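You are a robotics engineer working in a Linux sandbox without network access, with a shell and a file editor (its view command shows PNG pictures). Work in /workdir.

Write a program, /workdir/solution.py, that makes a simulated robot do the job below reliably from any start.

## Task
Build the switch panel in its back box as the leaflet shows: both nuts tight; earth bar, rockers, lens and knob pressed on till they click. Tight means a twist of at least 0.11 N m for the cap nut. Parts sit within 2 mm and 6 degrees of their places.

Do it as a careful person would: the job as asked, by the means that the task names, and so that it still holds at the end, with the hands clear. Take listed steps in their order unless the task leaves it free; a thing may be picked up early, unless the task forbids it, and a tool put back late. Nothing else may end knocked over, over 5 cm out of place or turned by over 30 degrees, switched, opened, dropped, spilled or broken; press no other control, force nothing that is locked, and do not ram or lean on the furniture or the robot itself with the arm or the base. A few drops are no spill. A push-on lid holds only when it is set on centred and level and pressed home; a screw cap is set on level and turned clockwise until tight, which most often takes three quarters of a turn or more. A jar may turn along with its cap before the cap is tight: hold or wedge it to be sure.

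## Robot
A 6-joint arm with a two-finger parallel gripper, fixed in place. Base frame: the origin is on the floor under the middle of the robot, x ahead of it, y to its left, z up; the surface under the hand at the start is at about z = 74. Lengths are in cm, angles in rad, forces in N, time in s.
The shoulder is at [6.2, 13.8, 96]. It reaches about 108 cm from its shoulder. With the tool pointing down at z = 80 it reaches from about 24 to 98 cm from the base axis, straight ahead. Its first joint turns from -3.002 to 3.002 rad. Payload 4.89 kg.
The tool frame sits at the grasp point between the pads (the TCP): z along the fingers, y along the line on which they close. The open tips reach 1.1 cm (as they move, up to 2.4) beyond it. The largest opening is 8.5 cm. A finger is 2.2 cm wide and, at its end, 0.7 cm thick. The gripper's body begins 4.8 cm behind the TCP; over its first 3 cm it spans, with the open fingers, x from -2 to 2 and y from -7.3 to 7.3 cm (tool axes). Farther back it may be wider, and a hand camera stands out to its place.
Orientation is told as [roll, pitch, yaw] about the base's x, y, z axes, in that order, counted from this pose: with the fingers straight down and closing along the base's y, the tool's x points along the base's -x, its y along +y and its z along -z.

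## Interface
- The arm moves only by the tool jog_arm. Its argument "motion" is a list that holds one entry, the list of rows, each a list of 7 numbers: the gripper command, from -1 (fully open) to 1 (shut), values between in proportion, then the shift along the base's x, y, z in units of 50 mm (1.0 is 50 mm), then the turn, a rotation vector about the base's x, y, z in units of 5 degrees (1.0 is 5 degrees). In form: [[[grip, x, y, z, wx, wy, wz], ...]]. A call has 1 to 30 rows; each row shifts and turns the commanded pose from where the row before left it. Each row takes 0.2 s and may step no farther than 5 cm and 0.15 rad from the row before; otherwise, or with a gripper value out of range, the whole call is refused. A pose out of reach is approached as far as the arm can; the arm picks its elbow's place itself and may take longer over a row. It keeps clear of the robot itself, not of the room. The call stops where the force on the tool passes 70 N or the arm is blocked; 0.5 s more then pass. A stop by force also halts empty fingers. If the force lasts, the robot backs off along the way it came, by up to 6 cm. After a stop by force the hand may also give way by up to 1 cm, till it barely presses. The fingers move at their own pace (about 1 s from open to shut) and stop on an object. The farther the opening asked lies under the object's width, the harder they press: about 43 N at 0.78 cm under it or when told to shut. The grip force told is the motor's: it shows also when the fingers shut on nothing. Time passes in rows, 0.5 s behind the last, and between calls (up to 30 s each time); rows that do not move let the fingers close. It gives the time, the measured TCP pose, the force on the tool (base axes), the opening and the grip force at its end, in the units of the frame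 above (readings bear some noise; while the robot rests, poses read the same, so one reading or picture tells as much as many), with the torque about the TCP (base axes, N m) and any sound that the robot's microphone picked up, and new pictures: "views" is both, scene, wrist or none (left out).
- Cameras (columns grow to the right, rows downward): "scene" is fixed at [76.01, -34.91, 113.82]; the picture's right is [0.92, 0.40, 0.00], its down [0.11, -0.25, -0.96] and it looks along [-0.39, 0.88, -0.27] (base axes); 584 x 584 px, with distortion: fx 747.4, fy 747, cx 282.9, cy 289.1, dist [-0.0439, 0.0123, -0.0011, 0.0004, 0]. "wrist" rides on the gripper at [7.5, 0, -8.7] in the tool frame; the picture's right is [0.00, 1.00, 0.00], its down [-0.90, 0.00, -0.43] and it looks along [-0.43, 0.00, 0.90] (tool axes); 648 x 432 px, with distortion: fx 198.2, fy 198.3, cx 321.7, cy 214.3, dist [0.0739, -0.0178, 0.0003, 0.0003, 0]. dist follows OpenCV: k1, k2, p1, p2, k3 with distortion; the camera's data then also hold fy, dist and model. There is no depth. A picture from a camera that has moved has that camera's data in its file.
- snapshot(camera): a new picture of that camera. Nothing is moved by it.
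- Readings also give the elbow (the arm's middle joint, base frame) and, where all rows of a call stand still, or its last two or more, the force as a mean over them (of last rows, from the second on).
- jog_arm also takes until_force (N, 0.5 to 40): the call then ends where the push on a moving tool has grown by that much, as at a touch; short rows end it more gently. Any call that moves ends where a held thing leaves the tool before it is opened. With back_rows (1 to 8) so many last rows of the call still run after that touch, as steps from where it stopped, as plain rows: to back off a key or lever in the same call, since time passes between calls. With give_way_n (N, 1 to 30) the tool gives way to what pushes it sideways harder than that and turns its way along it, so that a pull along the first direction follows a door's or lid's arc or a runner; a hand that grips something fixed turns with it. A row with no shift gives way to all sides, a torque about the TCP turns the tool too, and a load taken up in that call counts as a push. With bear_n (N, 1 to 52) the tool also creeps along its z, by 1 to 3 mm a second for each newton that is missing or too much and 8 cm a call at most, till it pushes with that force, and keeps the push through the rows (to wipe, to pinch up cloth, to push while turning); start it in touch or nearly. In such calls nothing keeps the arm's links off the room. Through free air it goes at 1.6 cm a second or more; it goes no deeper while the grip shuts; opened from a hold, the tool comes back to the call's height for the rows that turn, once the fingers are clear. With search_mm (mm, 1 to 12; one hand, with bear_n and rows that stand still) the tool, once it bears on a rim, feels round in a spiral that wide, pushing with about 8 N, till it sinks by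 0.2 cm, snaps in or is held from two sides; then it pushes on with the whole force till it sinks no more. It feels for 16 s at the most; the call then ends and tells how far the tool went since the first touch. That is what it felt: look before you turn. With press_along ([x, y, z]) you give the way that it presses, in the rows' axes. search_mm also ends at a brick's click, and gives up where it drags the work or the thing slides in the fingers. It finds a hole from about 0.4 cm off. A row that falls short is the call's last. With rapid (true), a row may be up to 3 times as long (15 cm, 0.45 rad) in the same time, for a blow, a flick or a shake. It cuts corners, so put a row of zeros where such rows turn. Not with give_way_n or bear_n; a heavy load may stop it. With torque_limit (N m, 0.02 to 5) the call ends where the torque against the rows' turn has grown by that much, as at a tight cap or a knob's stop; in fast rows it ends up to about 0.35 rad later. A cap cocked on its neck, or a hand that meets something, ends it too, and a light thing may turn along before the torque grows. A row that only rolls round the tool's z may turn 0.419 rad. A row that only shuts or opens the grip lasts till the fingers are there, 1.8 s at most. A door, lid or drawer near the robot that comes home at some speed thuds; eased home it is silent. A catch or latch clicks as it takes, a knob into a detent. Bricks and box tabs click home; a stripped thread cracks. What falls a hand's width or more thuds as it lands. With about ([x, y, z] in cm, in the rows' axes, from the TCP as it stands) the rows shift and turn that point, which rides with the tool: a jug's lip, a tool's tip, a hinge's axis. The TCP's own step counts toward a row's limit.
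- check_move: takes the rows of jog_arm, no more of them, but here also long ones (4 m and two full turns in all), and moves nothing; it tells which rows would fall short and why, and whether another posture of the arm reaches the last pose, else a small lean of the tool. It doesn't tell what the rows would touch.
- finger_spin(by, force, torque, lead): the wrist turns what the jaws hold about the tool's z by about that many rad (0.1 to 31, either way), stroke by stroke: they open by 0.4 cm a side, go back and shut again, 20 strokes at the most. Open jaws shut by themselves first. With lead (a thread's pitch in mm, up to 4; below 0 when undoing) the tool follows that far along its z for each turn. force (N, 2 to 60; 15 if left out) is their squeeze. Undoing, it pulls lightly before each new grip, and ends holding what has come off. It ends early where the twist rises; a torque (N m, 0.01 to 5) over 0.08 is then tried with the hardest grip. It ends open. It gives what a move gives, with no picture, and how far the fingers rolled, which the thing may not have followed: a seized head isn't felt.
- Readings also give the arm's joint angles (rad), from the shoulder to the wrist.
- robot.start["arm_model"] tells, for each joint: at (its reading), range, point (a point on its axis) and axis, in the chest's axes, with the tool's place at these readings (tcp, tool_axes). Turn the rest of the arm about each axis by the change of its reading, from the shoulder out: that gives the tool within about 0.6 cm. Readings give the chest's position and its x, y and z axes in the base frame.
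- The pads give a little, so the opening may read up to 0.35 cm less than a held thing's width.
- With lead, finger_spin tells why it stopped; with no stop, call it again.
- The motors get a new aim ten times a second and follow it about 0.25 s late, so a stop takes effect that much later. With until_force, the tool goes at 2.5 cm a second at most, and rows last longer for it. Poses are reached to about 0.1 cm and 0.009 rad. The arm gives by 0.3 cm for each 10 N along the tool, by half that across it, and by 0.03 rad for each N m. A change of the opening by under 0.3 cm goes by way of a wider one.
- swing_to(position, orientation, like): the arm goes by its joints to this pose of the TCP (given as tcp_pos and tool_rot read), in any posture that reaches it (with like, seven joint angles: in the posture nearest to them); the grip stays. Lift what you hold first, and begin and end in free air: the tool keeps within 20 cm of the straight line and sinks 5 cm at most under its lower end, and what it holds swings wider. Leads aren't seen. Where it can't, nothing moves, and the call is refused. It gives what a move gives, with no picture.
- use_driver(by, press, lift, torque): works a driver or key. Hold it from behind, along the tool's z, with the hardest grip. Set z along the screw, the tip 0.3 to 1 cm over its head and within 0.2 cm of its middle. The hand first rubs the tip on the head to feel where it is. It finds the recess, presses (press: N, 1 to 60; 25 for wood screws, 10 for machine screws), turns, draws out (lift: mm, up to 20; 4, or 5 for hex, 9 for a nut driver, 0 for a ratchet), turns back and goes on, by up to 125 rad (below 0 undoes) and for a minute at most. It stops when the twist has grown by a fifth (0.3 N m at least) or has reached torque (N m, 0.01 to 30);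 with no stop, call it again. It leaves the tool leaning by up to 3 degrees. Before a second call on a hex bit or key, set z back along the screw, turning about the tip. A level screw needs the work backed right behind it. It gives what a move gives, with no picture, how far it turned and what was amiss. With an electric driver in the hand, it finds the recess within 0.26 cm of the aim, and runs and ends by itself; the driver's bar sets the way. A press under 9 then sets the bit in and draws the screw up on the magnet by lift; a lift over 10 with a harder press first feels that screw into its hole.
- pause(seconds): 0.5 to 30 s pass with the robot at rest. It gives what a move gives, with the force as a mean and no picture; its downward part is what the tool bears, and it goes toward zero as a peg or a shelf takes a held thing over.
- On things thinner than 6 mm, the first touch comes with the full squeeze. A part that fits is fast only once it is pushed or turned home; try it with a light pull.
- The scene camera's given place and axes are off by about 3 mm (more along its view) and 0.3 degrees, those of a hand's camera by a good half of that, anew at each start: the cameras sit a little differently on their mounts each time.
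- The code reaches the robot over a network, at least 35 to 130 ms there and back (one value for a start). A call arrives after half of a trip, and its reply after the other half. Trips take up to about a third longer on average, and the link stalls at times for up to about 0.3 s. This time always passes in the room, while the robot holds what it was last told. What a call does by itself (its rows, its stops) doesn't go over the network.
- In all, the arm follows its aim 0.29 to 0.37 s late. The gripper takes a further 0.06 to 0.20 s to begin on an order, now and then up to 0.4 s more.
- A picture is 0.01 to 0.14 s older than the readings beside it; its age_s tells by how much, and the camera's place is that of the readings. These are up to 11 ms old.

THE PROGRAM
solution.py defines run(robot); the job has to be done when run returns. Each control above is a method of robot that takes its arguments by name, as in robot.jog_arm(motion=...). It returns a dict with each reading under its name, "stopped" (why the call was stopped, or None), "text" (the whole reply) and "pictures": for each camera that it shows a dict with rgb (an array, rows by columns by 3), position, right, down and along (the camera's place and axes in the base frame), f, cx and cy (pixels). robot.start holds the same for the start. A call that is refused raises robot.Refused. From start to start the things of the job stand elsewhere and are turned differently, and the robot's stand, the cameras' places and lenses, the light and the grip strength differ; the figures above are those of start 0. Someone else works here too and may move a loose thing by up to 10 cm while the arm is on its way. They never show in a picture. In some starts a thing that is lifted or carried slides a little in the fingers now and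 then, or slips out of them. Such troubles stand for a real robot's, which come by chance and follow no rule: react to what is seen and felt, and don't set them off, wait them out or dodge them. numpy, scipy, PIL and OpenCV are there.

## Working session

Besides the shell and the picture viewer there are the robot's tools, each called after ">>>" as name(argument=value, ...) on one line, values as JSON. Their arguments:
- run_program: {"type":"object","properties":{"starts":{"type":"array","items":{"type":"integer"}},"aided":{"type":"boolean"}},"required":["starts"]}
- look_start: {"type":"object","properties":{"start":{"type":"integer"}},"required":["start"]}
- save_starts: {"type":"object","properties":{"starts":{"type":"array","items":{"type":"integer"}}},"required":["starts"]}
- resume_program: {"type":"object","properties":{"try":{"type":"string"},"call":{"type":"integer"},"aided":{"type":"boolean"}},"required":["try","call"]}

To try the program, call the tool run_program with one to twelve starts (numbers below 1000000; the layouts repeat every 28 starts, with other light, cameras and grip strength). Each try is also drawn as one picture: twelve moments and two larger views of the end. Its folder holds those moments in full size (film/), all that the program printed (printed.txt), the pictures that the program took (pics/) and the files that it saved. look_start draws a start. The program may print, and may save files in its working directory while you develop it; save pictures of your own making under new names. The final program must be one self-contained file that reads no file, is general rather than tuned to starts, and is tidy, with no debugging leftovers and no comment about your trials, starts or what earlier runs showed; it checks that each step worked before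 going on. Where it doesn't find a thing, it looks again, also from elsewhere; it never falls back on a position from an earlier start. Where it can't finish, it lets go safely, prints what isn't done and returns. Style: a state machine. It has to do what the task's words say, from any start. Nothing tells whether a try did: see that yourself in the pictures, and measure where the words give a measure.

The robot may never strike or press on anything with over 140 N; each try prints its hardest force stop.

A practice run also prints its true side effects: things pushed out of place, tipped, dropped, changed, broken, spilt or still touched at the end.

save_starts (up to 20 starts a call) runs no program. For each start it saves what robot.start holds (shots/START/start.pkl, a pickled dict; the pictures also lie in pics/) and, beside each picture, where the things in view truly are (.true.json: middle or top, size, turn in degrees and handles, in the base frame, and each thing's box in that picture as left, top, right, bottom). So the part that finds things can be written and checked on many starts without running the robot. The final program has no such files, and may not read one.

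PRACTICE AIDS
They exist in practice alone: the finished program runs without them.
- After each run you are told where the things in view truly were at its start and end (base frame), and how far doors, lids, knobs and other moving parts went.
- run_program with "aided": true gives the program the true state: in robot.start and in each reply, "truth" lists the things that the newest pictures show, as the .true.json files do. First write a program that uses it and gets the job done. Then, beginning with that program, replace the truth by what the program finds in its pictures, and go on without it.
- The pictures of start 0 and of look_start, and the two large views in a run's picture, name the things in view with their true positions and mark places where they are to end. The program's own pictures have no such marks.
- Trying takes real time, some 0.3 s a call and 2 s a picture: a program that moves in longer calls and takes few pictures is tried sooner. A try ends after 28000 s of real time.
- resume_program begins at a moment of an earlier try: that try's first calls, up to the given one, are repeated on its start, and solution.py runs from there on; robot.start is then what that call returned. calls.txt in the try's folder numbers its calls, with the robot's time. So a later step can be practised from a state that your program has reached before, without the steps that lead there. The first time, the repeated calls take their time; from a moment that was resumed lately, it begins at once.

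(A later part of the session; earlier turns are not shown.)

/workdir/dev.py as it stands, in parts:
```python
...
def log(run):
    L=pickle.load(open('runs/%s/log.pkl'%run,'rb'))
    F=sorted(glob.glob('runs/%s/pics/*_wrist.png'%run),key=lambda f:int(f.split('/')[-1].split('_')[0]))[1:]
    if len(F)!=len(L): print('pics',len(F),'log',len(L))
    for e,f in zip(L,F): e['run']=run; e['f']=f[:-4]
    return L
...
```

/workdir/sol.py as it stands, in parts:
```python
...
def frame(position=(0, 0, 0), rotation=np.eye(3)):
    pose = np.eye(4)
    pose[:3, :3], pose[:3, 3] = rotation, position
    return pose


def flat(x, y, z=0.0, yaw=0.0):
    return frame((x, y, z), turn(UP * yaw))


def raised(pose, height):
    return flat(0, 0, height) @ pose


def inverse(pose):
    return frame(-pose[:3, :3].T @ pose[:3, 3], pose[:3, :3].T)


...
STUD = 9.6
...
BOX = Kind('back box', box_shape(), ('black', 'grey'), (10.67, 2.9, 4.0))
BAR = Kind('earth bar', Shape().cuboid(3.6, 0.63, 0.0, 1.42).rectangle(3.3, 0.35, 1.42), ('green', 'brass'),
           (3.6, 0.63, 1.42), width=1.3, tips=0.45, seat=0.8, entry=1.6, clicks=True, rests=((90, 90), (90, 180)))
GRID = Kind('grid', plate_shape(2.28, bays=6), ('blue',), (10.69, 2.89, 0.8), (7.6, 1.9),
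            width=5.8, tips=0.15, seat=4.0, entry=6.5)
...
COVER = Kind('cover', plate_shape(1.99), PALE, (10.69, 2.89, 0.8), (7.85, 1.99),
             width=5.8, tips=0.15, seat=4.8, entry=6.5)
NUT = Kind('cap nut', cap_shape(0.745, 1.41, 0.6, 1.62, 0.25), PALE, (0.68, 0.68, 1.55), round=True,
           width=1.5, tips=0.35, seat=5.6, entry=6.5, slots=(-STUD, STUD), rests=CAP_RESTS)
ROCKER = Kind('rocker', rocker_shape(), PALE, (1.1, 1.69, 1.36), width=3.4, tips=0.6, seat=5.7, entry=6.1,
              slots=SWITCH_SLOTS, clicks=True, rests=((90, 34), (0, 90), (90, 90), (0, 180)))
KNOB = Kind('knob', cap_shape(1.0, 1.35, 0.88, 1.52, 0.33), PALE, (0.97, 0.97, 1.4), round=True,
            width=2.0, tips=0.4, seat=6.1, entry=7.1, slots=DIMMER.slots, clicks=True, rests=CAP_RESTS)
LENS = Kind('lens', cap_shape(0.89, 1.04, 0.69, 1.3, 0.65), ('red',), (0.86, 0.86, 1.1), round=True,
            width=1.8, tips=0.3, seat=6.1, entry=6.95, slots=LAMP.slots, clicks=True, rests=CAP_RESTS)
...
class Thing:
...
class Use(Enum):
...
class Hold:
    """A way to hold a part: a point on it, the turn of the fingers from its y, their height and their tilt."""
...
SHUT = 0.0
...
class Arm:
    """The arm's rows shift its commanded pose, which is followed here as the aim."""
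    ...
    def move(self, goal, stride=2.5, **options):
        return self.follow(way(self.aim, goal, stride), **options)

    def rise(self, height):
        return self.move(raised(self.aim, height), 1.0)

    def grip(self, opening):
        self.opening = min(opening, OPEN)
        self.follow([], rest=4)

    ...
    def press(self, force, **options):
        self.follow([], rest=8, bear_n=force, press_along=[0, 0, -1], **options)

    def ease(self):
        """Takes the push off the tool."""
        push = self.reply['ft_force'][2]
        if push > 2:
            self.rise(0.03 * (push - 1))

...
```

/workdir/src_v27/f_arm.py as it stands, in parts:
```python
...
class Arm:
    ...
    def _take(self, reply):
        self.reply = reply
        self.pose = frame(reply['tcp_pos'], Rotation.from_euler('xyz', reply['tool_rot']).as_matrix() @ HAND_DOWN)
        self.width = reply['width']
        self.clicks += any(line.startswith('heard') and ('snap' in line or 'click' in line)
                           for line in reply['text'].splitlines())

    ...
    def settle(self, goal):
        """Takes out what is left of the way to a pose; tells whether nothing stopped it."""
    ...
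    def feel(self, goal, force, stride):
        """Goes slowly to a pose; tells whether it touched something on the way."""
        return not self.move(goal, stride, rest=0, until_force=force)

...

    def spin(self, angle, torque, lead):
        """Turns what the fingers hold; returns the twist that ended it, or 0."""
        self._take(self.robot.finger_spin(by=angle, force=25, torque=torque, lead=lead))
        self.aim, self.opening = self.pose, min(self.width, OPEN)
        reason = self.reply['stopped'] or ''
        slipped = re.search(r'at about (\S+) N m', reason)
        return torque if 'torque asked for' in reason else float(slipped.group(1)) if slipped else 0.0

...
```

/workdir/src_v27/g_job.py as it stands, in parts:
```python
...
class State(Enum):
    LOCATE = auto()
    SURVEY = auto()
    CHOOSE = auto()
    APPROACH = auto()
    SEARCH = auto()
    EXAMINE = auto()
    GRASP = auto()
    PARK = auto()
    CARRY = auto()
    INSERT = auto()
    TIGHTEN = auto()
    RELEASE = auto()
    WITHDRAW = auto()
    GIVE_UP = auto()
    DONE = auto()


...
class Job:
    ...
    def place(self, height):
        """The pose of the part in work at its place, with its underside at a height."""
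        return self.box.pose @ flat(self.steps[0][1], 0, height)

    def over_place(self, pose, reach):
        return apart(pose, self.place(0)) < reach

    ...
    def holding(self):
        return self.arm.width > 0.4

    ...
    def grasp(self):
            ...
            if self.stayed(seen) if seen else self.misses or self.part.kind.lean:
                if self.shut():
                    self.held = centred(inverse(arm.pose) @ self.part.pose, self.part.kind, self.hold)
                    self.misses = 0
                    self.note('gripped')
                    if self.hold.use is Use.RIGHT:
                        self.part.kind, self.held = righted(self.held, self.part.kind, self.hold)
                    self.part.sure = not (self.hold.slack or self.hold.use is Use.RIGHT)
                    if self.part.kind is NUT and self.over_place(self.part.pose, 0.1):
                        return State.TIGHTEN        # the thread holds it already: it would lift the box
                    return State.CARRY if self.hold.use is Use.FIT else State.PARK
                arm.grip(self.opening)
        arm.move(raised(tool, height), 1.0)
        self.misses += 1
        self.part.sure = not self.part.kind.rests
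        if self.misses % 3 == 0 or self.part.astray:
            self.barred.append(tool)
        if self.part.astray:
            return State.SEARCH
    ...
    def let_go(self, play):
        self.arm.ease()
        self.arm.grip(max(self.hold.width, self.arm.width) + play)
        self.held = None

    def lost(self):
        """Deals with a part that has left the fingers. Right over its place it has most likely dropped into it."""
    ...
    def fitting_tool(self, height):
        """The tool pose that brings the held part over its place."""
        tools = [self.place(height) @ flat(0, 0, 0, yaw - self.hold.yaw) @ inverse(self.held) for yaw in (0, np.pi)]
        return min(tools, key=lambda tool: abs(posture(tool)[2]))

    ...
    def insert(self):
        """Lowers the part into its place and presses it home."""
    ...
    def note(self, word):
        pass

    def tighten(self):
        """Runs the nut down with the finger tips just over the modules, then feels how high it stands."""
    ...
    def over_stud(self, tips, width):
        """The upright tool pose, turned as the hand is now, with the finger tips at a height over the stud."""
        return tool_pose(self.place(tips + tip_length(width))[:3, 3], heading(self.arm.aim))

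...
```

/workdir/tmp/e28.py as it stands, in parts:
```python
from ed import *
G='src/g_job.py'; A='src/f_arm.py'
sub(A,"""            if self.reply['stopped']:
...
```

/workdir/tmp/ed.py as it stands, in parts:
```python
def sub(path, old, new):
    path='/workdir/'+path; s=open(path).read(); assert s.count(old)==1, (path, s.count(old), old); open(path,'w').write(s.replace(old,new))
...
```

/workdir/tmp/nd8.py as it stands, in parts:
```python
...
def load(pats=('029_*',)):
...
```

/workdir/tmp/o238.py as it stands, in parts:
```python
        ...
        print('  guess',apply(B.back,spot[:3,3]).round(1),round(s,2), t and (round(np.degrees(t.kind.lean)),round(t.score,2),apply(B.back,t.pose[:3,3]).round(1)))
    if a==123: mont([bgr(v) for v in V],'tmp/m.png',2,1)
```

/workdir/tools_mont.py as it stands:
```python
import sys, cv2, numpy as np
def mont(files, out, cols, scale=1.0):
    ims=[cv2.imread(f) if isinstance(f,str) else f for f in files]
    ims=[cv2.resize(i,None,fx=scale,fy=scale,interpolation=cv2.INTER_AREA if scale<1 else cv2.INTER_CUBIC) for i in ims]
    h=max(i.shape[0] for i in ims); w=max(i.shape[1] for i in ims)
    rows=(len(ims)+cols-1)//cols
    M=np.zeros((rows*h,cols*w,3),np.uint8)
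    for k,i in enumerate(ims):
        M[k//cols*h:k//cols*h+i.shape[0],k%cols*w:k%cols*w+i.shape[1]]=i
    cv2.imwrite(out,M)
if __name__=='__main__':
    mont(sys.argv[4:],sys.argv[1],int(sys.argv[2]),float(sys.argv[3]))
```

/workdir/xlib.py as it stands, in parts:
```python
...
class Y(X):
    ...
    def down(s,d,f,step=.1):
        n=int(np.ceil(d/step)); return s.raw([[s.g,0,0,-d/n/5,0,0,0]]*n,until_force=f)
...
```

View /workdir/runs/034_start253/film.png

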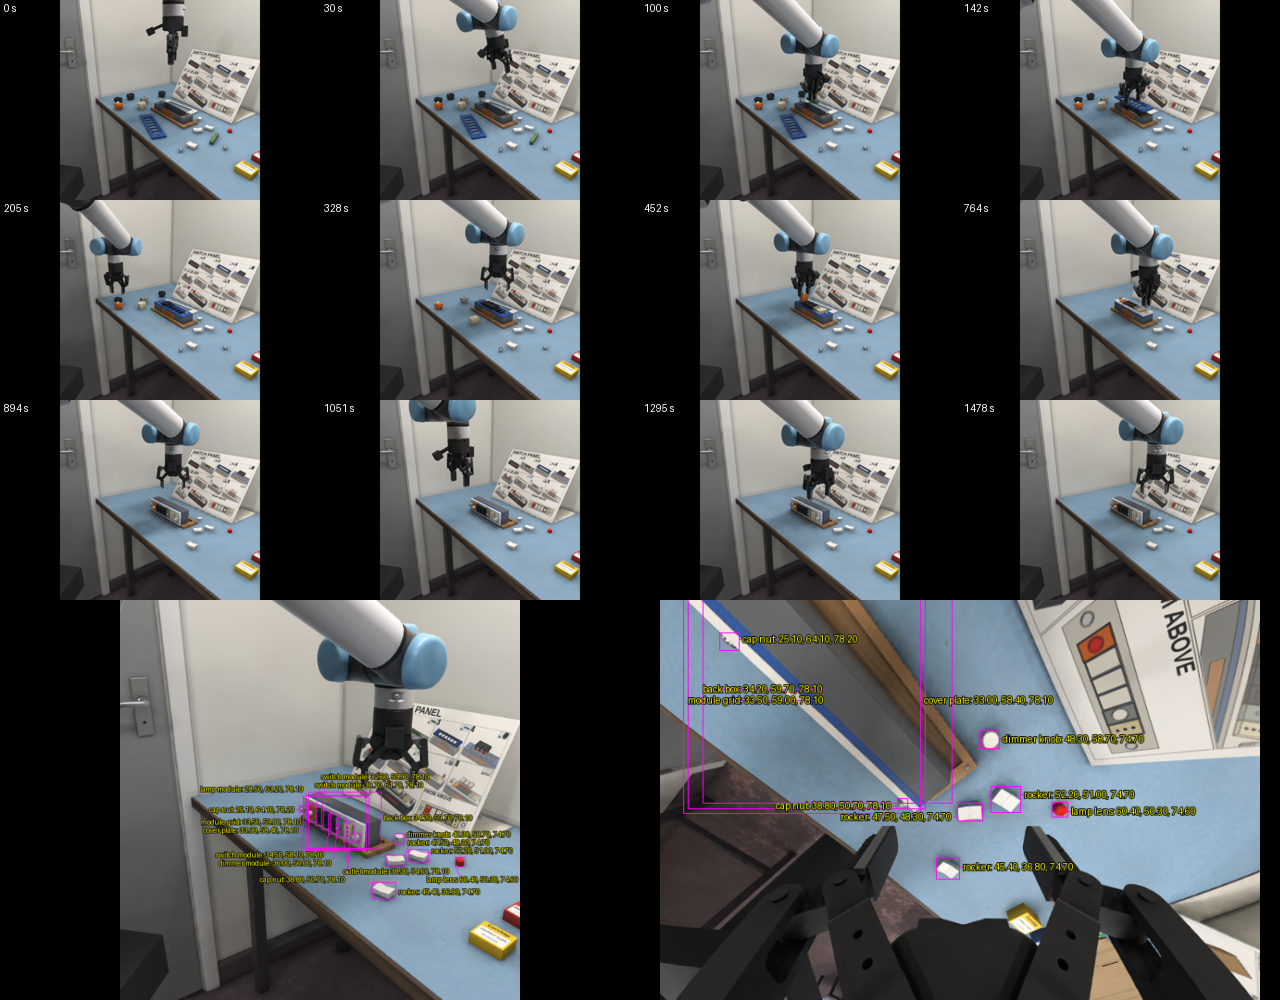

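```bash
cd /workdir && sed -n 255,335p runs/034_start253/calls.txt | cut -c1-200 | paste - - - ; ls runs/034_start253/pics | tr '\n' ' ' | cut -c1-200; ls runs/034_start253 runs/034_start253/film; cat runs/034_start253/pics/$(ls runs/034_start253/pics | grep json | sed -n 100p) | head -c 900
```

```text
255 536.2 s jog_arm	256 536.4 s snapshot	257 541.0 s jog_arm
258 542.6 s jog_arm	259 542.7 s snapshot	260 546.4 s jog_arm
261 547.5 s jog_arm	262 547.6 s snapshot	263 549.7 s jog_arm
264 554.9 s jog_arm	265 556.7 s jog_arm	266 556.8 s snapshot
267 558.4 s jog_arm	268 559.8 s jog_arm	269 562.3 s jog_arm
270 605.4 s finger_spin	271 607.0 s jog_arm	272 668.2 s finger_spin
273 669.7 s jog_arm	274 671.3 s jog_arm	275 672.9 s jog_arm
276 725.1 s finger_spin	277 727.3 s jog_arm	278 729.3 s jog_arm
279 731.7 s jog_arm	280 734.9 s jog_arm	281 736.7 s jog_arm
282 738.6 s jog_arm	283 740.8 s jog_arm	284 745.8 s jog_arm
285 747.4 s jog_arm	286 749.2 s jog_arm	287 749.3 s snapshot
288 751.1 s jog_arm	289 752.6 s jog_arm	290 756.2 s jog_arm
291 757.4 s jog_arm	292 757.5 s snapshot	293 759.6 s jog_arm
294 763.6 s jog_arm	295 765.4 s jog_arm	296 765.5 s snapshot
297 766.9 s jog_arm	298 768.2 s jog_arm	299 776.7 s jog_arm
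300 778.5 s jog_arm	301 782.0 s jog_arm	302 783.5 s jog_arm
303 785.7 s jog_arm	304 791.3 s jog_arm	305 792.8 s jog_arm
306 795.2 s jog_arm	307 795.3 s snapshot	308 799.3 s jog_arm
309 800.9 s jog_arm	310 801.0 s snapshot	311 805.0 s jog_arm
312 806.6 s jog_arm	313 806.7 s snapshot	314 810.7 s jog_arm
315 812.3 s jog_arm	316 812.4 s snapshot	317 822.9 s jog_arm
318 824.5 s jog_arm	319 824.6 s snapshot	320 828.2 s jog_arm
321 829.4 s jog_arm	322 829.5 s snapshot	323 831.5 s jog_arm
324 833.7 s jog_arm	325 835.9 s jog_arm	326 836.0 s snapshot
327 838.8 s jog_arm	328 840.4 s jog_arm	329 842.8 s jog_arm
330 842.9 s snapshot	331 846.9 s jog_arm	332 848.5 s jog_arm
333 848.6 s snapshot	334 852.6 s jog_arm	335 854.1 s jog_arm
000_scene.json 000_scene.png 000_wrist.json 000_wrist.png 001_scene.json 001_scene.png 003_wrist.json 003_wrist.png 007_wrist.json 007_wrist.png 011_wrist.json 011_wrist.png 015_wrist.json 015_wrist.p
runs/034_start253:
calls.txt
film
film.png
pics
printed.txt
solution.py

runs/034_start253/film:
00_0s.png
01_30s.png
02_100s.png
03_142s.png
04_205s.png
05_328s.png
06_452s.png
07_764s.png
08_894s.png
09_1051s.png
10_1295s.png
11_1478s.png
{"position": [50.34, 38.94, 102.7], "right": [-0.7069, 0.7073, -0.0017], "down": [0.5439, 0.5451, 0.638], "along": [0.4523, 0.45, -0.7701], "f": 198.2, "cx": 321.7, "cy": 214.3, "fy": 198.3, "dist": [0.0739, -0.0178, 0.0003, 0.0003, 0], "model": "radial", "age_s": 0.032}
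```

```bash
cd /workdir && cat > tmp/v253.py <<'E'
import sys; sys.path.insert(0,'.')
from dev import *
o=[]
for n in map(int,sys.argv[1:]):
    im=cv2.imread('runs/034_start253/pics/%03d_wrist.png'%n); cv2.putText(im,str(n),(5,20),0,.7,(0,255,255),2); o.append(im)
mont(o,'tmp/m.png',3,1)
E
python3 tmp/v253.py 287 292 296 307 310 313 316 319 322
```

```text
[ WARN:0@0.239] global loadsave.cpp:275 findDecoder imread_('runs/034_start253/pics/287_wrist.png'): can't open/read file: check file path/integrity
[ WARN:0@0.239] global loadsave.cpp:275 findDecoder imread_('runs/034_start253/pics/292_wrist.png'): can't open/read file: check file path/integrity
[ WARN:0@0.239] global loadsave.cpp:275 findDecoder imread_('runs/034_start253/pics/296_wrist.png'): can't open/read file: check file path/integrity
[ WARN:0@0.239] global loadsave.cpp:275 findDecoder imread_('runs/034_start253/pics/307_wrist.png'): can't open/read file: check file path/integrity
[ WARN:0@0.239] global loadsave.cpp:275 findDecoder imread_('runs/034_start253/pics/310_wrist.png'): can't open/read file: check file path/integrity
[ WARN:0@0.239] global loadsave.cpp:275 findDecoder imread_('runs/034_start253/pics/313_wrist.png'): can't open/read file: check file path/integrity
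[ WARN:0@0.239] global loadsave.cpp:275 findDecoder imread_('runs/034_start253/pics/316_wrist.png'): can't open/read file: check file path/integrity
[ WARN:0@0.239] global loadsave.cpp:275 findDecoder imread_('runs/034_start253/pics/319_wrist.png'): can't open/read file: check file path/integrity
[ WARN:0@0.239] global loadsave.cpp:275 findDecoder imread_('runs/034_start253/pics/322_wrist.png'): can't open/read file: check file path/integrity
Traceback (most recent call last):
  File "/workdir/tmp/v253.py", line 6, in <module>
    mont(o,'tmp/m.png',3,1)
    ~~~~^^^^^^^^^^^^^^^^^^^
  File "/workdir/tools_mont.py", line 4, in mont
    ims=[cv2.resize(i,None,fx=scale,fy=scale,interpolation=cv2.INTER_AREA if scale<1 else cv2.INTER_CUBIC) for i in ims]
         ~~~~~~~~~~^^^^^^^^^^^^^^^^^^^^^^^^^^^^^^^^^^^^^^^^^^^^^^^^^^^^^^^^^^^^^^^^^^^^^^^^^^^^^^^^^^^^^^^
cv2.error: OpenCV(4.12.0) /io/opencv/modules/imgproc/src/resize.cpp:4208: error: (-215:Assertion failed) !ssize.empty() in function 'resize'
```

View /workdir/tmp/m.png

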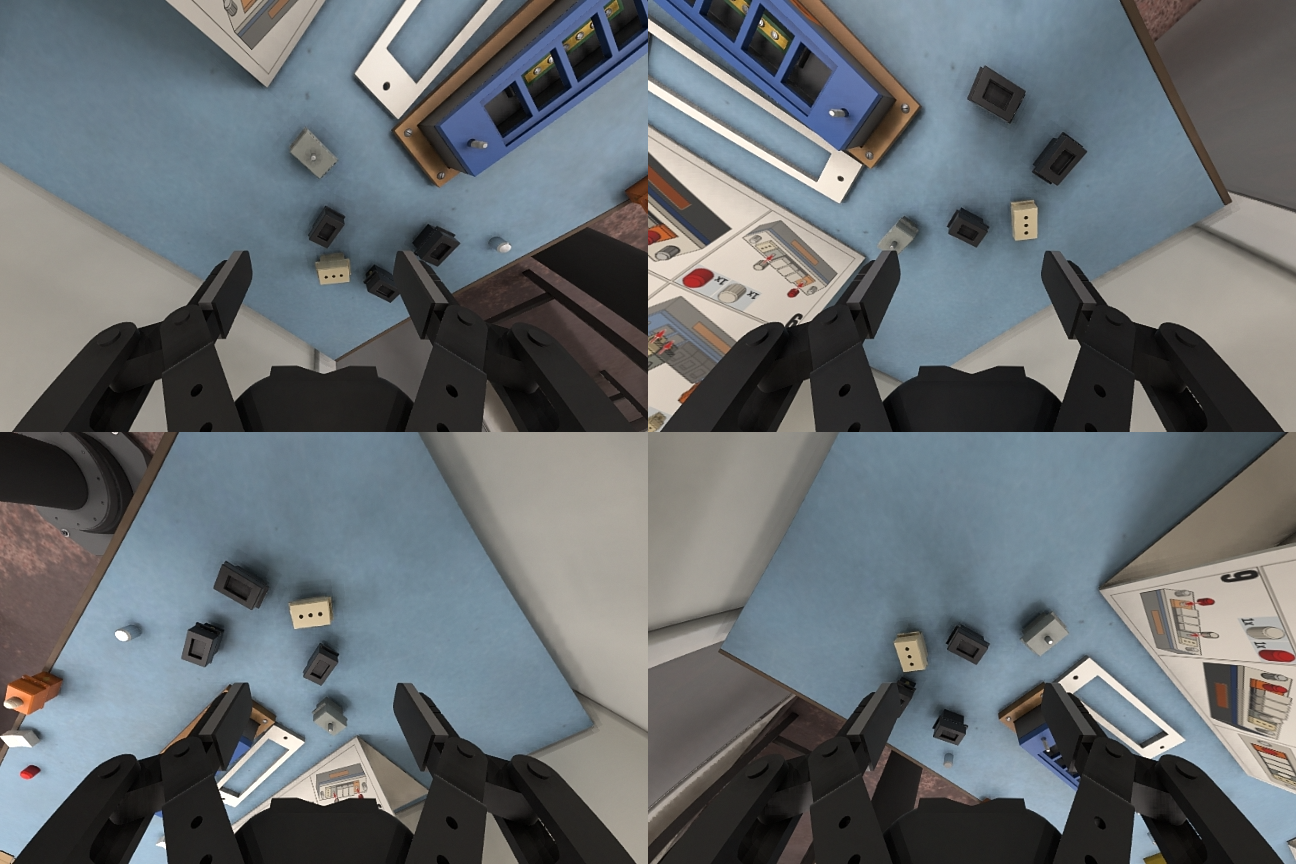

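```bash
cd /workdir && cat > tmp/v253.py <<'E'
import sys; sys.path.insert(0,'.')
from dev import *
run=sys.argv[1]
calls=[int(l.split()[0]) for l in open('runs/%s/calls.txt'%run) if 'snapshot' in l][1:]
F=sorted(glob.glob('runs/%s/pics/*_wrist.png'%run),key=lambda f:int(f.split('/')[-1].split('_')[0]))[1:]
print(len(calls),len(F)); M=dict(zip(calls,F))
o=[]
for n in map(int,sys.argv[2:]):
    im=cv2.imread(M[n]); cv2.putText(im,str(n),(5,20),0,.7,(0,255,255),2); o.append(im); print(n,M[n],json.load(open(M[n][:-3]+'json'))['position'])
mont(o,'tmp/m.png',3,.8)
E
python3 tmp/v253.py 034_start253 287 292 296 307 310 313 316 319 322
```

```text
163 163
287 runs/034_start253/pics/333_wrist.png [50.59, 33.31, 88.98]
292 runs/034_start253/pics/338_wrist.png [50.53, 33.37, 85.55]
296 runs/034_start253/pics/343_wrist.png [37.03, 59.68, 93.03]
307 runs/034_start253/pics/354_wrist.png [49.34, 49.71, 96.72]
310 runs/034_start253/pics/357_wrist.png [37.84, 38.26, 96.74]
313 runs/034_start253/pics/361_wrist.png [26.45, 49.83, 96.69]
316 runs/034_start253/pics/364_wrist.png [37.85, 61.14, 96.73]
319 runs/034_start253/pics/367_wrist.png [39.1, 49.15, 95.82]
322 runs/034_start253/pics/370_wrist.png [39.09, 49.06, 92.44]
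```

View /workdir/tmp/m.png

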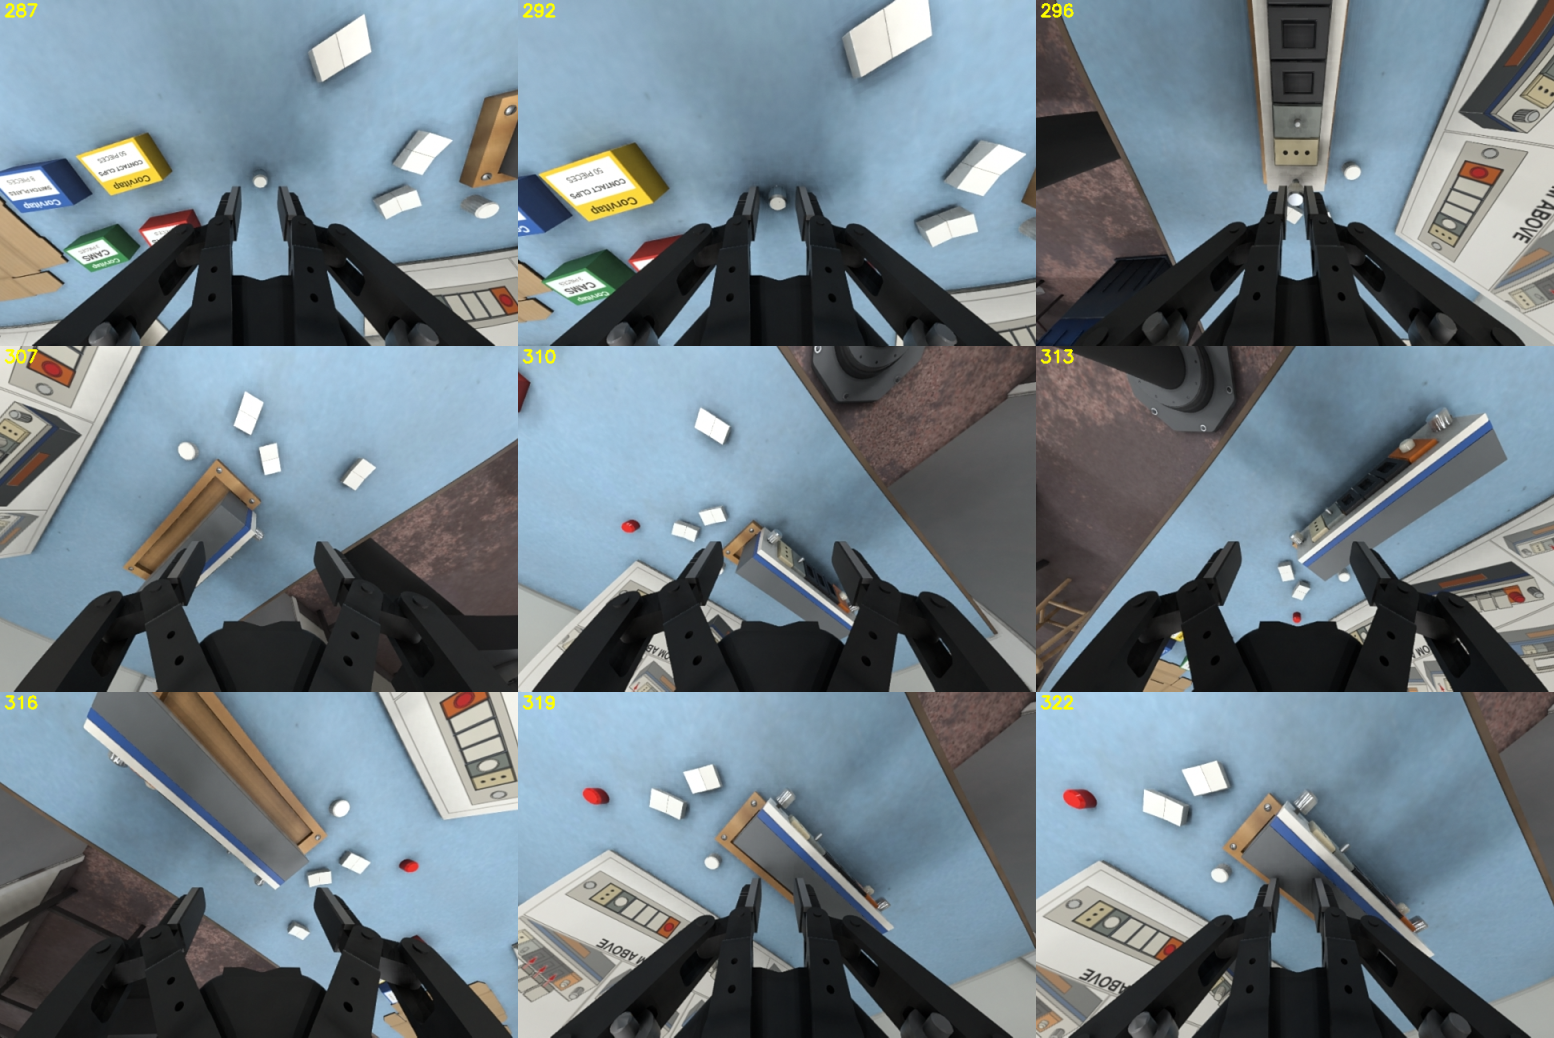

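```bash
cd /workdir && cat > tmp/probe253.py <<'E'

def show(tag, r):
    print(tag, r['tcp_pos'], r['tool_rot'], 'F', r['ft_force'], 'T', r.get('wrist_torque'), 'w', r['width'], r['stopped'])
    print('    ', ' | '.join(l for l in r['text'].splitlines() if not l.startswith(('joint','elbow','chest','tcp','tool','ft_','wrist_t','width','truth')))[:500])
def tr(robot):
    r = robot.snapshot(camera='scene')
    for t in r['truth']:
        if t['name'] in ('cap nut', 'back box', 'cover plate'): print('   ', t['name'], np.round(t['centre'], 2), 'yaw', t['yaw'], 'tilt', t.get('tilt'))
def run(robot):
    show('start', robot.start); tr(robot)
    arm = Arm(robot); arm.opening = SHUT
    arm.press(12, search_mm=3); show('search', arm.reply); tr(robot)
    for i in range(6):
        arm.move(raised(arm.aim, 0.25), 0.25); show('up', arm.reply)
    tr(robot)
E
cat sol.py tmp/probe253.py > solution.py
```

```text
(no output)
```

>>> resume_program(try="034_start253", call=298, aided=true)

```text
start 253: the program ran to its end; ended at 788 s after 10 calls; force stops 0; side effects: sp nut1 is still touched; picture: runs/035_start253/film.png
truly, at the start (base frame, cm): module grid middle [28.1, 50.2, 74.4], turned -63.0 degrees; lamp module middle [8.0, 64.8, 76.1], turned 73.0 degrees; switch module middle [26.9, 86.6, 75.7], turned -93.0 degrees; switch module middle [10.0, 79.3, 75.7], turned 141.0 degrees; switch module middle [5.2, 72.3, 75.7], turned -96.0 degrees; dimmer module middle [18.9, 75.4, 76.2], turned -44.0 degrees; outlet module middle [19.4, 67.8, 75.7], turned -38.0 degrees; cover plate middle [37.7, 72.5, 74.4], turned -38.0 degrees; earth bar middle [53.7, 42.8, 74.7], turned -112.0 degrees; cap nut middle [41.7, 33.4, 74.8], turned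 122.0 degrees; cap nut middle [57.1, 37.2, 74.8], turned 107.0 degrees; rocker middle [45.4, 36.8, 74.7], turned 60.0 degrees; rocker middle [52.2, 51.0, 74.7], turned 65.0 degrees; rocker middle [47.5, 48.3, 74.7], turned -77.0 degrees; lamp lens middle [60.4, 50.3, 74.6], turned 75.0 degrees; dimmer knob middle [48.3, 58.7, 74.7], turned -119.0 degrees
truly, at the end (base frame, cm): module grid middle [35.7, 61.1, 79.1], turned -45.0 degrees; lamp module middle [31.1, 65.7, 79.1], turned 135.0 degrees; switch module middle [36.6, 60.2, 79.2], turned -45.0 degrees; switch module middle [33.0, 63.8, 78.9], turned 135.0 degrees; switch module middle [34.8, 62.0, 79.0], turned -45.0 degrees; dimmer module middle [38.5, 58.3, 79.9], turned -46.0 degrees; outlet module middle [40.3, 56.5, 79.6], turned 135.0 degrees; cover plate middle [35.7, 61.1, 79.9], turned -45.0 degrees; cap nut middle [29.0, 68.0, 80.5], turned -150.0 degrees; cap nut middle [42.3, 54.3, 82.3], turned 30.0 degrees; rocker middle [45.4, 36.8, 74.7], turned 60.0 degrees; rocker middle [52.2, 51.0, 74.7], turned 65.0 degrees; rocker middle [47.5, 48.3, 74.7], turned -77.0 degrees; lamp lens middle [60.4, 50.3, 74.6], turned 75.0 degrees; dimmer knob middle [48.3, 58.7, 74.7], turned -119.0 degrees; back box middle [35.8, 61.0, 78.1], turned -46.0 degrees
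start [42.5, 54.35, 83.46] [0.0, -0.007, -0.775] F [-0.1, 1.3, 0.2] T [0.06, 0.03, 0.05] w 1.48 stopped in row 3: the force on the tool changed by as much as was asked; the commanded pose now lies on the row's line, as far along as the tool got
     t: 768.2 | grasp_force: 30.9 | stopped in row 3: the force on the tool changed by as much as was asked; the commanded pose now lies on the row's line, as far along as the tool got
    cover plate [35.8 61.1 79.2] yaw -45.0 tilt 0
    cap nut [29.  67.9 80.4] yaw -149.0 tilt 0
    cap nut [42.5 54.3 80.9] yaw 33.0 tilt 0
search [42.33, 54.37, 83.43] [0.014, -0.023, -0.776] F [2.0, 1.1, -1.2] T [-0.01, -0.01, 0.0] w 1.48 stopped in row 8: it sank and bears again, or is held from two sides; the commanded pose is now the measured one
     t: 776.8 | mean force: [-0.62, 0.26, 7.65] | grasp_force: 31.1 | the tool went since the first touch: [-0.18, 0.01, -0.05] | stopped in row 8: it sank and bears again, or is held from two sides; the commanded pose is now the measured one
    cover plate [35.7 61.2 79.2] yaw -45.0 tilt 0
    cap nut [28.9 68.  80.4] yaw -149.0 tilt 0
    cap nut [42.4 54.4 80.9] yaw 31.0 tilt 0
up [42.28, 54.38, 83.54] [0.012, -0.021, -0.775] F [-1.1, 0.7, -3.5] T [0.0, 0.01, 0.02] w 1.48 None
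     t: 778.7 | mean force: [0.89, 1.15, -3.47] | grasp_force: 31.6
up [42.28, 54.4, 83.69] [0.012, -0.023, -0.777] F [0.2, 1.1, -4.4] T [-0.04, -0.04, 0.03] w 1.48 None
     t: 780.5 | mean force: [-0.08, 1.05, -3.83] | grasp_force: 30.9
up [42.23, 54.38, 83.96] [0.015, -0.021, -0.775] F [0.2, 2.9, -5.2] T [0.09, -0.03, 0.04] w 1.48 None
     t: 782.3 | mean force: [0.11, 2.75, -5.91] | grasp_force: 30.4
up [42.17, 54.37, 84.14] [0.014, -0.02, -0.775] F [-1.5, 2.8, -6.8] T [0.06, -0.04, 0.01] w 1.48 None
     t: 784.0 | mean force: [-1.08, 3.01, -6.12] | grasp_force: 30.4
up [42.28, 54.42, 84.44] [0.011, -0.021, -0.776] F [-0.4, -0.3, -3.3] T [-0.04, 0.06, 0.01] w 1.48 None
     t: 785.8 | mean force: [-0.77, 0.38, -3.25] | grasp_force: 30.3
up [42.25, 54.37, 84.79] [0.012, -0.021, -0.776] F [0.0, 1.8, -3.2] T [0.03, 0.01, 0.03] w 1.48 None
     t: 787.6 | mean force: [-0.98, 1.42, -4.19] | grasp_force: 30.3
    cover plate [35.7 61.1 79.9] yaw -45.0 tilt 4
    cap nut [29.  68.  80.5] yaw -150.0 tilt 4
    cap nut [42.3 54.3 82.3] yaw 30.0 tilt 4
```

```bash
cd /workdir && cp safe_034.py solution.py; cat tmp/nutdrop2.py; grep -n "note(" src/*.py | cut -c1-150; grep -n "def insert" -A32 src/g_job.py
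```

```text
class Trial(Dev):
    cut = False
    def choose(s):
        if not s.cut:
            s.cut = True; s.rng = np.random.default_rng(int(s.overview.image.sum())); s.left = {}
            s.steps = [st for st in s.steps if st[0] not in (BAR, ROCKER, KNOB, LENS)]
        return super().choose()
    def carry(s):
        if s.part.kind is not NUT: return super().carry()
        arm, rng, slot = s.arm, s.rng, s.steps[0][1]
        s.left.setdefault(slot, 2)
        if not s.left[slot]: return super().carry()
        s.left[slot] -= 1; s.tries.clear()
        goal = s.fitting_tool(7.5)
        if not s.travel(goal) or not s.holding(): return super().carry()
        mode = rng.choice(['on', 'near', 'near', 'near', 'far'])
        a = rng.uniform(0, 2 * np.pi); r = {'on': 0, 'near': rng.uniform(.3, 1.3), 'far': rng.uniform(2, 4)}[mode]
        off = s.box.pose[:3, :3] @ (r * np.cos(a) * (.6 if mode == 'near' else 1), r * np.sin(a), {'on': -1.1, 'near': -.85, 'far': -.2}[mode])
        arm.settle(goal); arm.feel(flat(*off) @ goal, 3, .25); print('DROP', mode, round(r, 1)); arm.grip(3.0); arm.rise(.6)
        return s.lost()
    def note(s, word):
        if word.startswith('lump'): print('   ' + word + s.truth_line()); return
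        super().note(word)
src/g_job.py:318:        self.note('lump %s' % (found and '%.2f %s at %s yaw %.0f' % (found.score, np.round(found.kind.face, 1), apply(self.bench.back
src/g_job.py:336:        self.note('examined %s' % (seen and '%.0f %.2f moved %.1f' % (np.degrees(seen.kind.lean), seen.score, apart(seen.pose, part.p
src/g_job.py:358:                    self.note('gripped')
src/g_job.py:439:        self.note('held %.2f %.2f' % ((inverse(grip) @ pose)[0, 3], support))
src/g_job.py:457:        self.note('sagged %.2f %.2f' % (held, home))
src/g_job.py:464:        self.note('over')
src/g_job.py:468:        self.note('touch')
src/g_job.py:473:            self.note('pressed')
src/g_job.py:476:            self.note('searched')
src/g_job.py:492:    def note(self, word):
src/g_job.py:501:            self.note('spun %.2f %s' % (twist, re.findall('fingers rolled: (\\S+)', arm.reply['text'])))
src/g_job.py:513:        self.note('probe %.2f' % over)
src/g_job.py:546:        self.note('seat %s %.2f' % ((inverse(self.part.pose) @ pose)[:2, 3].round(2), support))
460:    def insert(self):
461-        """Lowers the part into its place and presses it home."""
462-        arm, kind = self.arm, self.part.kind
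463-        arm.settle(self.fitting_tool(max(kind.entry, 4.2) + 1.0))
464-        self.note('over')
465-        arm.clicks = 0
466-        if not arm.feel(self.fitting_tool(kind.entry + 0.3), 3, 0.3):
467-            arm.feel(self.fitting_tool(kind.seat - 0.4), 3, 0.12)
468-        self.note('touch')
469-        if not (self.holding() or arm.clicks):
470-            return self.lost()
471-        if kind is not NUT:
472-            arm.press(10 if kind.clicks else 6)
473-            self.note('pressed')
474-        if not self.home():
475-            arm.press(12, search_mm=3)
476-            self.note('searched')
477-        if kind.clicks and not self.home() and self.height_left() < 0.5:
478-            arm.press(18)
479-        if kind.clicks and self.home():
480-            return State.RELEASE
481-        if not self.holding():
482-            return self.lost()
483-        if not kind.clicks and self.as_gripped() and self.over_place(arm.pose @ self.held, 0.55):
484-            if kind is NUT and self.height_left() < 0.72:
485-                return State.TIGHTEN
486-            if kind is not NUT and (self.home() or self.sagged()):
487-                return State.RELEASE
488-        arm.move(self.fitting_tool(max(kind.entry, 4.2) + 1.0), 0.5)
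489-        self.part.sure = not kind.rests
490-        return State.PARK
491-
492-    def note(self, word):
```

```bash
cd /workdir && cat > tmp/probe253b.py <<'E'

def run(robot):
    arm = Arm(robot); arm.opening = SHUT; start = arm.aim
    r = robot.pause(seconds=1); print({k: v for k, v in r.items() if 'force' in k}, list(r))
    for i in range(3):
        arm.ease(); arm.rise(0.5); print('rise', {k: v for k, v in arm.reply.items() if 'force' in k})
        for s in (0.5, 1, 2):
            r = robot.pause(seconds=s); print('  pause', s, {k: v for k, v in r.items() if 'force' in k})
        arm.move(start, 0.25)
    arm.grip(2.5); arm.rise(3)
    for i in range(5):
        arm.rise(0.5); r = robot.pause(seconds=1); print('free', {k: v for k, v in r.items() if 'force' in k})
    for t in robot.snapshot(camera='scene')['truth']:
        if t['name'] in ('cap nut', 'back box', 'cover plate'): print('   ', t['name'], np.round(t['centre'], 2), 'yaw', t['yaw'], 'tilt', t.get('tilt'))
E
cat sol.py tmp/probe253b.py > solution.py
```

```text
(no output)
```

>>> resume_program(try="034_start253", call=298, aided=true)

```text
start 253: the program ran to its end; ended at 817 s after 29 calls; force stops 0; side effects: none; picture: runs/036_start253/film.png
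truly, at the start (base frame, cm): module grid middle [28.1, 50.2, 74.4], turned -63.0 degrees; lamp module middle [8.0, 64.8, 76.1], turned 73.0 degrees; switch module middle [26.9, 86.6, 75.7], turned -93.0 degrees; switch module middle [10.0, 79.3, 75.7], turned 141.0 degrees; switch module middle [5.2, 72.3, 75.7], turned -96.0 degrees; dimmer module middle [18.9, 75.4, 76.2], turned -44.0 degrees; outlet module middle [19.4, 67.8, 75.7], turned -38.0 degrees; cover plate middle [37.7, 72.5, 74.4], turned -38.0 degrees; earth bar middle [53.7, 42.8, 74.7], turned -112.0 degrees; cap nut middle [41.7, 33.4, 74.8], turned 122.0 degrees; cap nut middle [57.1, 37.2, 74.8], turned 107.0 degrees; rocker middle [45.4, 36.8, 74.7], turned 60.0 degrees; rocker middle [52.2, 51.0, 74.7], turned 65.0 degrees; rocker middle [47.5, 48.3, 74.7], turned -77.0 degrees; lamp lens middle [60.4, 50.3, 74.6], turned 75.0 degrees; dimmer knob middle [48.3, 58.7, 74.7], turned -119.0 degrees
truly, at the end (base frame, cm): module grid middle [35.7, 61.1, 78.4], turned -45.0 degrees; lamp module middle [31.1, 65.7, 78.8], turned 135.0 degrees; switch module middle [36.6, 60.3, 78.4], turned -45.0 degrees; switch module middle [32.9, 63.9, 78.4], turned 135.0 degrees; switch module middle [34.7, 62.1, 78.4], turned -45.0 degrees; dimmer module middle [38.5, 58.4, 78.9], turned -45.0 degrees; outlet module middle [40.3, 56.6, 78.4], turned 135.0 degrees; cover plate middle [35.7, 61.1, 79.2], turned -45.0 degrees; cap nut middle [28.9, 67.9, 80.4], turned -149.0 degrees; cap nut middle [42.5, 54.3, 80.9], turned 33.0 degrees; rocker middle [45.4, 36.8, 74.7], turned 60.0 degrees; rocker middle [52.2, 51.0, 74.7], turned 65.0 degrees; rocker middle [47.5, 48.3, 74.7], turned -77.0 degrees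; lamp lens middle [60.4, 50.3, 74.6], turned 75.0 degrees; dimmer knob middle [48.3, 58.7, 74.7], turned -119.0 degrees; back box middle [35.7, 61.1, 77.4], turned -45.0 degrees
{'ft_force': [-0.3, 0.1, 1.6], 'mean force': [-0.13, 0.36, 0.23], 'grasp_force': 30.9} ['stopped', 'text', 't', 'tcp_pos', 'tool_rot', 'ft_force', 'mean force', 'wrist_torque', 'width', 'grasp_force', 'joint angles', 'elbow', 'chest position', 'chest axes', 'truth', 'pictures']
rise {'ft_force': [0.2, 0.4, 0.3], 'mean force': [-0.37, 0.06, -0.79], 'grasp_force': 31.0}
  pause 0.5 {'ft_force': [-0.8, -0.1, 0.2], 'mean force': [0.08, 0.08, -0.16], 'grasp_force': 31.1}
  pause 1 {'ft_force': [-0.6, 0.6, -0.5], 'mean force': [0.0, -0.11, -0.41], 'grasp_force': 30.9}
  pause 2 {'ft_force': [-0.5, 0.1, 0.0], 'mean force': [0.1, -0.06, -0.35], 'grasp_force': 30.7}
rise {'ft_force': [-0.3, -0.7, -1.0], 'mean force': [-0.44, 0.12, -0.95], 'grasp_force': 31.1}
  pause 0.5 {'ft_force': [-0.7, -0.3, -0.2], 'mean force': [0.08, 0.12, 0.01], 'grasp_force': 31.4}
  pause 1 {'ft_force': [0.0, -0.6, -0.1], 'mean force': [-0.18, -0.05, 0.03], 'grasp_force': 30.3}
  pause 2 {'ft_force': [-0.4, -0.4, -0.1], 'mean force': [0.05, 0.01, -0.22], 'grasp_force': 30.6}
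rise {'ft_force': [0.0, 0.6, 0.4], 'mean force': [0.05, 0.15, -0.77], 'grasp_force': 30.6}
  pause 0.5 {'ft_force': [-0.7, -0.1, 0.4], 'mean force': [0.03, 0.23, -0.41], 'grasp_force': 31.3}
  pause 1 {'ft_force': [-0.7, 0.3, 1.2], 'mean force': [-0.03, 0.04, -0.32], 'grasp_force': 30.5}
  pause 2 {'ft_force': [0.4, 0.3, 0.1], 'mean force': [-0.06, -0.04, -0.24], 'grasp_force': 30.8}
free {'ft_force': [-0.4, -0.9, 0.5], 'mean force': [0.18, -0.08, 0.18], 'grasp_force': 0.1}
free {'ft_force': [0.0, 0.6, -0.1], 'mean force': [0.02, -0.09, -0.08], 'grasp_force': 0.1}
free {'ft_force': [-0.3, 0.9, 0.8], 'mean force': [-0.02, 0.0, 0.1], 'grasp_force': 0.0}
free {'ft_force': [-0.5, -0.4, 0.6], 'mean force': [-0.09, 0.04, -0.26], 'grasp_force': 0.2}
free {'ft_force': [0.2, 0.4, -0.3], 'mean force': [0.23, 0.16, 0.03], 'grasp_force': 0.0}
    cover plate [35.7 61.1 79.2] yaw -45.0 tilt 0
    cap nut [28.9 67.9 80.4] yaw -149.0 tilt 0
    cap nut [42.5 54.3 80.9] yaw 33.0 tilt 0
    back box [35.7 61.1 77.4] yaw -45.0 tilt 0
```

```bash
cd /workdir && cat > tmp/e_tug.py <<'E'
from ed import *
sub('src/g_job.py','''    INSERT = auto()
''','''    INSERT = auto()
    TUG = auto()
''')
sub('src/g_job.py','''        arm.move(self.fitting_tool(max(kind.entry, 4.2) + 1.0), 0.5)
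        self.part.sure = not kind.rests
        return State.PARK

''','''        self.part.sure = not kind.rests
        if kind is NUT:
            return State.TUG
        arm.move(self.fitting_tool(max(kind.entry, 4.2) + 1.0), 0.5)
        return State.PARK

    def tug(self):
        """Tries a nut at its stud with a light pull. One that is caught would lift the box: it is gripped anew."""
        arm, start = self.arm, self.arm.aim
        arm.ease()
        arm.rise(0.5)
        load = arm.load()
        self.note('tug %.2f' % load)
        if not self.holding():
            return self.lost()
        if load < 1.6:
            return State.PARK
        arm.move(start, 0.25)
        self.let_go(1.0)
        arm.rise(3.0)
        self.part.kind, self.part.pose, self.part.sure = NUT, self.place(NUT.unpressed), True
        return State.CHOOSE

''')
sub('src/g_job.py','''                    if self.part.kind is NUT and self.over_place(self.part.pose, 0.1):
                        return State.TIGHTEN        # the thread holds it already: it would lift the box
''','''                    if self.part.kind.upright is NUT and self.over_place(self.part.pose, 1.5):
                        return State.TUG if self.part.kind.vague else State.TIGHTEN
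''')
sub('src/f_arm.py','''    def spin(self''','''    def load(self):
        """How hard something pulls the tool down."""
        self._take(self.robot.pause(seconds=1))
        return -self.reply['mean force'][2]

    def spin(self''')
E
cd tmp && python3 e_tug.py && cd .. && ./build.sh && cat > tmp/probe253c.py <<'E'

def tr(robot):
    for t in robot.snapshot(camera='scene')['truth']:
        if t['name'] in ('cap nut', 'back box'): print('   ', t['name'], np.round(t['centre'], 2), 'yaw', t['yaw'], 'tilt', t.get('tilt'))
def run(robot):
    j = Job(robot); arm = j.arm; arm.opening = SHUT
    j.box = Thing(BOX, flat(35.72, 61.13, 74, np.radians(-45))); j.steps = [(NUT, STUD)]
    j.hold = Hold(Use.FIT, 1.5, .35); j.part = Thing(NUT, j.place(6.65)); j.held = inverse(arm.pose) @ j.part.pose; j.opening = 3.1
    j.note = lambda w: print('   ', w)
    arm.press(12, search_mm=3); print(arm.reply['stopped'])
    print(j.tug()); tr(robot)
    tool = j.over_stud(NUT.unpressed + .35, 1.5); arm.grip(3.1); arm.settle(raised(tool, 3)); print(arm.feel(tool, 4, .25)); arm.grip(SHUT); print(arm.width)
    print(j.tighten()); arm.rise(3); tr(robot)
E
cat sol.py tmp/probe253c.py > solution.py
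```

```text
(no output)
```

>>> resume_program(try="034_start253", call=298, aided=true)

```text
start 253: the program ran to its end; ended at 977 s after 25 calls; force stops 0; side effects: none; picture: runs/037_start253/film.png
truly, at the start (base frame, cm): module grid middle [28.1, 50.2, 74.4], turned -63.0 degrees; lamp module middle [8.0, 64.8, 76.1], turned 73.0 degrees; switch module middle [26.9, 86.6, 75.7], turned -93.0 degrees; switch module middle [10.0, 79.3, 75.7], turned 141.0 degrees; switch module middle [5.2, 72.3, 75.7], turned -96.0 degrees; dimmer module middle [18.9, 75.4, 76.2], turned -44.0 degrees; outlet module middle [19.4, 67.8, 75.7], turned -38.0 degrees; cover plate middle [37.7, 72.5, 74.4], turned -38.0 degrees; earth bar middle [53.7, 42.8, 74.7], turned -112.0 degrees; cap nut middle [41.7, 33.4, 74.8], turned 122.0 degrees; cap nut middle [57.1, 37.2, 74.8], turned 107.0 degrees; rocker middle [45.4, 36.8, 74.7], turned 60.0 degrees; rocker middle [52.2, 51.0, 74.7], turned 65.0 degrees; rocker middle [47.5, 48.3, 74.7], turned -77.0 degrees; lamp lens middle [60.4, 50.3, 74.6], turned 75.0 degrees; dimmer knob middle [48.3, 58.7, 74.7], turned -119.0 degrees
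truly, at the end (base frame, cm): module grid middle [35.7, 61.2, 78.4], turned -45.0 degrees; lamp module middle [31.1, 65.8, 78.8], turned 135.0 degrees; switch module middle [36.6, 60.3, 78.4], turned -45.0 degrees; switch module middle [32.9, 63.9, 78.4], turned 135.0 degrees; switch module middle [34.8, 62.1, 78.4], turned -45.0 degrees; dimmer module middle [38.5, 58.5, 78.9], turned -45.0 degrees; outlet module middle [40.3, 56.6, 78.4], turned 135.0 degrees; cover plate middle [35.7, 61.2, 79.2], turned -45.0 degrees; cap nut middle [28.9, 68.0, 80.4], turned -149.0 degrees; cap nut middle [42.5, 54.4, 80.4], turned 14.0 degrees; rocker middle [45.4, 36.8, 74.7], turned 60.0 degrees; rocker middle [52.2, 51.0, 74.7], turned 65.0 degrees; rocker middle [47.5, 48.3, 74.7], turned -77.0 degrees; lamp lens middle [60.4, 50.3, 74.6], turned 75.0 degrees; dimmer knob middle [48.3, 58.7, 74.7], turned -119.0 degrees; back box middle [35.7, 61.2, 77.4], turned -45.0 degrees
stopped in row 8: it sank and bears again, or is held from two sides; the commanded pose is now the measured one
    tug 5.50
State.CHOOSE
    cap nut [28.9 67.9 80.4] yaw -149.0 tilt 0
    cap nut [42.5 54.3 80.9] yaw 31.0 tilt 0
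    back box [35.7 61.1 77.4] yaw -45.0 tilt 0
False
1.49
    spun 0.00 ['13.003']
    spun 0.00 ['13.003']
    spun 0.15 ['11.764']
    probe -0.04
State.RELEASE
    cap nut [28.9 68.  80.4] yaw -149.0 tilt 0
    cap nut [42.5 54.4 80.4] yaw 14.0 tilt 0
    back box [35.7 61.2 77.4] yaw -45.0 tilt 0
```

```bash
cd /workdir && cat > tmp/sagger.py <<'E'

class Trial(Dev):
    sag = 0
    def approach(s):
        if not hasattr(s, 'sagged_at'): s.sagged_at = set(); s.rng = np.random.default_rng(int(s.overview.image.sum()))
        s.sag = 0
        if s.hold.use is Use.FIT and not s.part.astray and len(s.steps) not in s.sagged_at:
            s.sag = s.rng.uniform(.55, 1) * {BAR: .6, GRID: .35, COVER: .35, NUT: .65, ROCKER: .45, KNOB: .6, LENS: .45}.get(s.part.kind, .65)
            s.hold.tips += s.sag
        return super().approach()
    def grasp(s):
        r = super().grasp()
        if r is State.CARRY and s.sag:
            s.sagged_at.add(len(s.steps)); s.hold.tips -= s.sag; s.held = frame((0, 0, -s.sag)) @ s.held; print('SAG %.2f' % s.sag)
        return r
E
cat sol.py hook.py tmp/sagger.py > solution.py; python3 -c "import solution"
```

```text
(no output)
```

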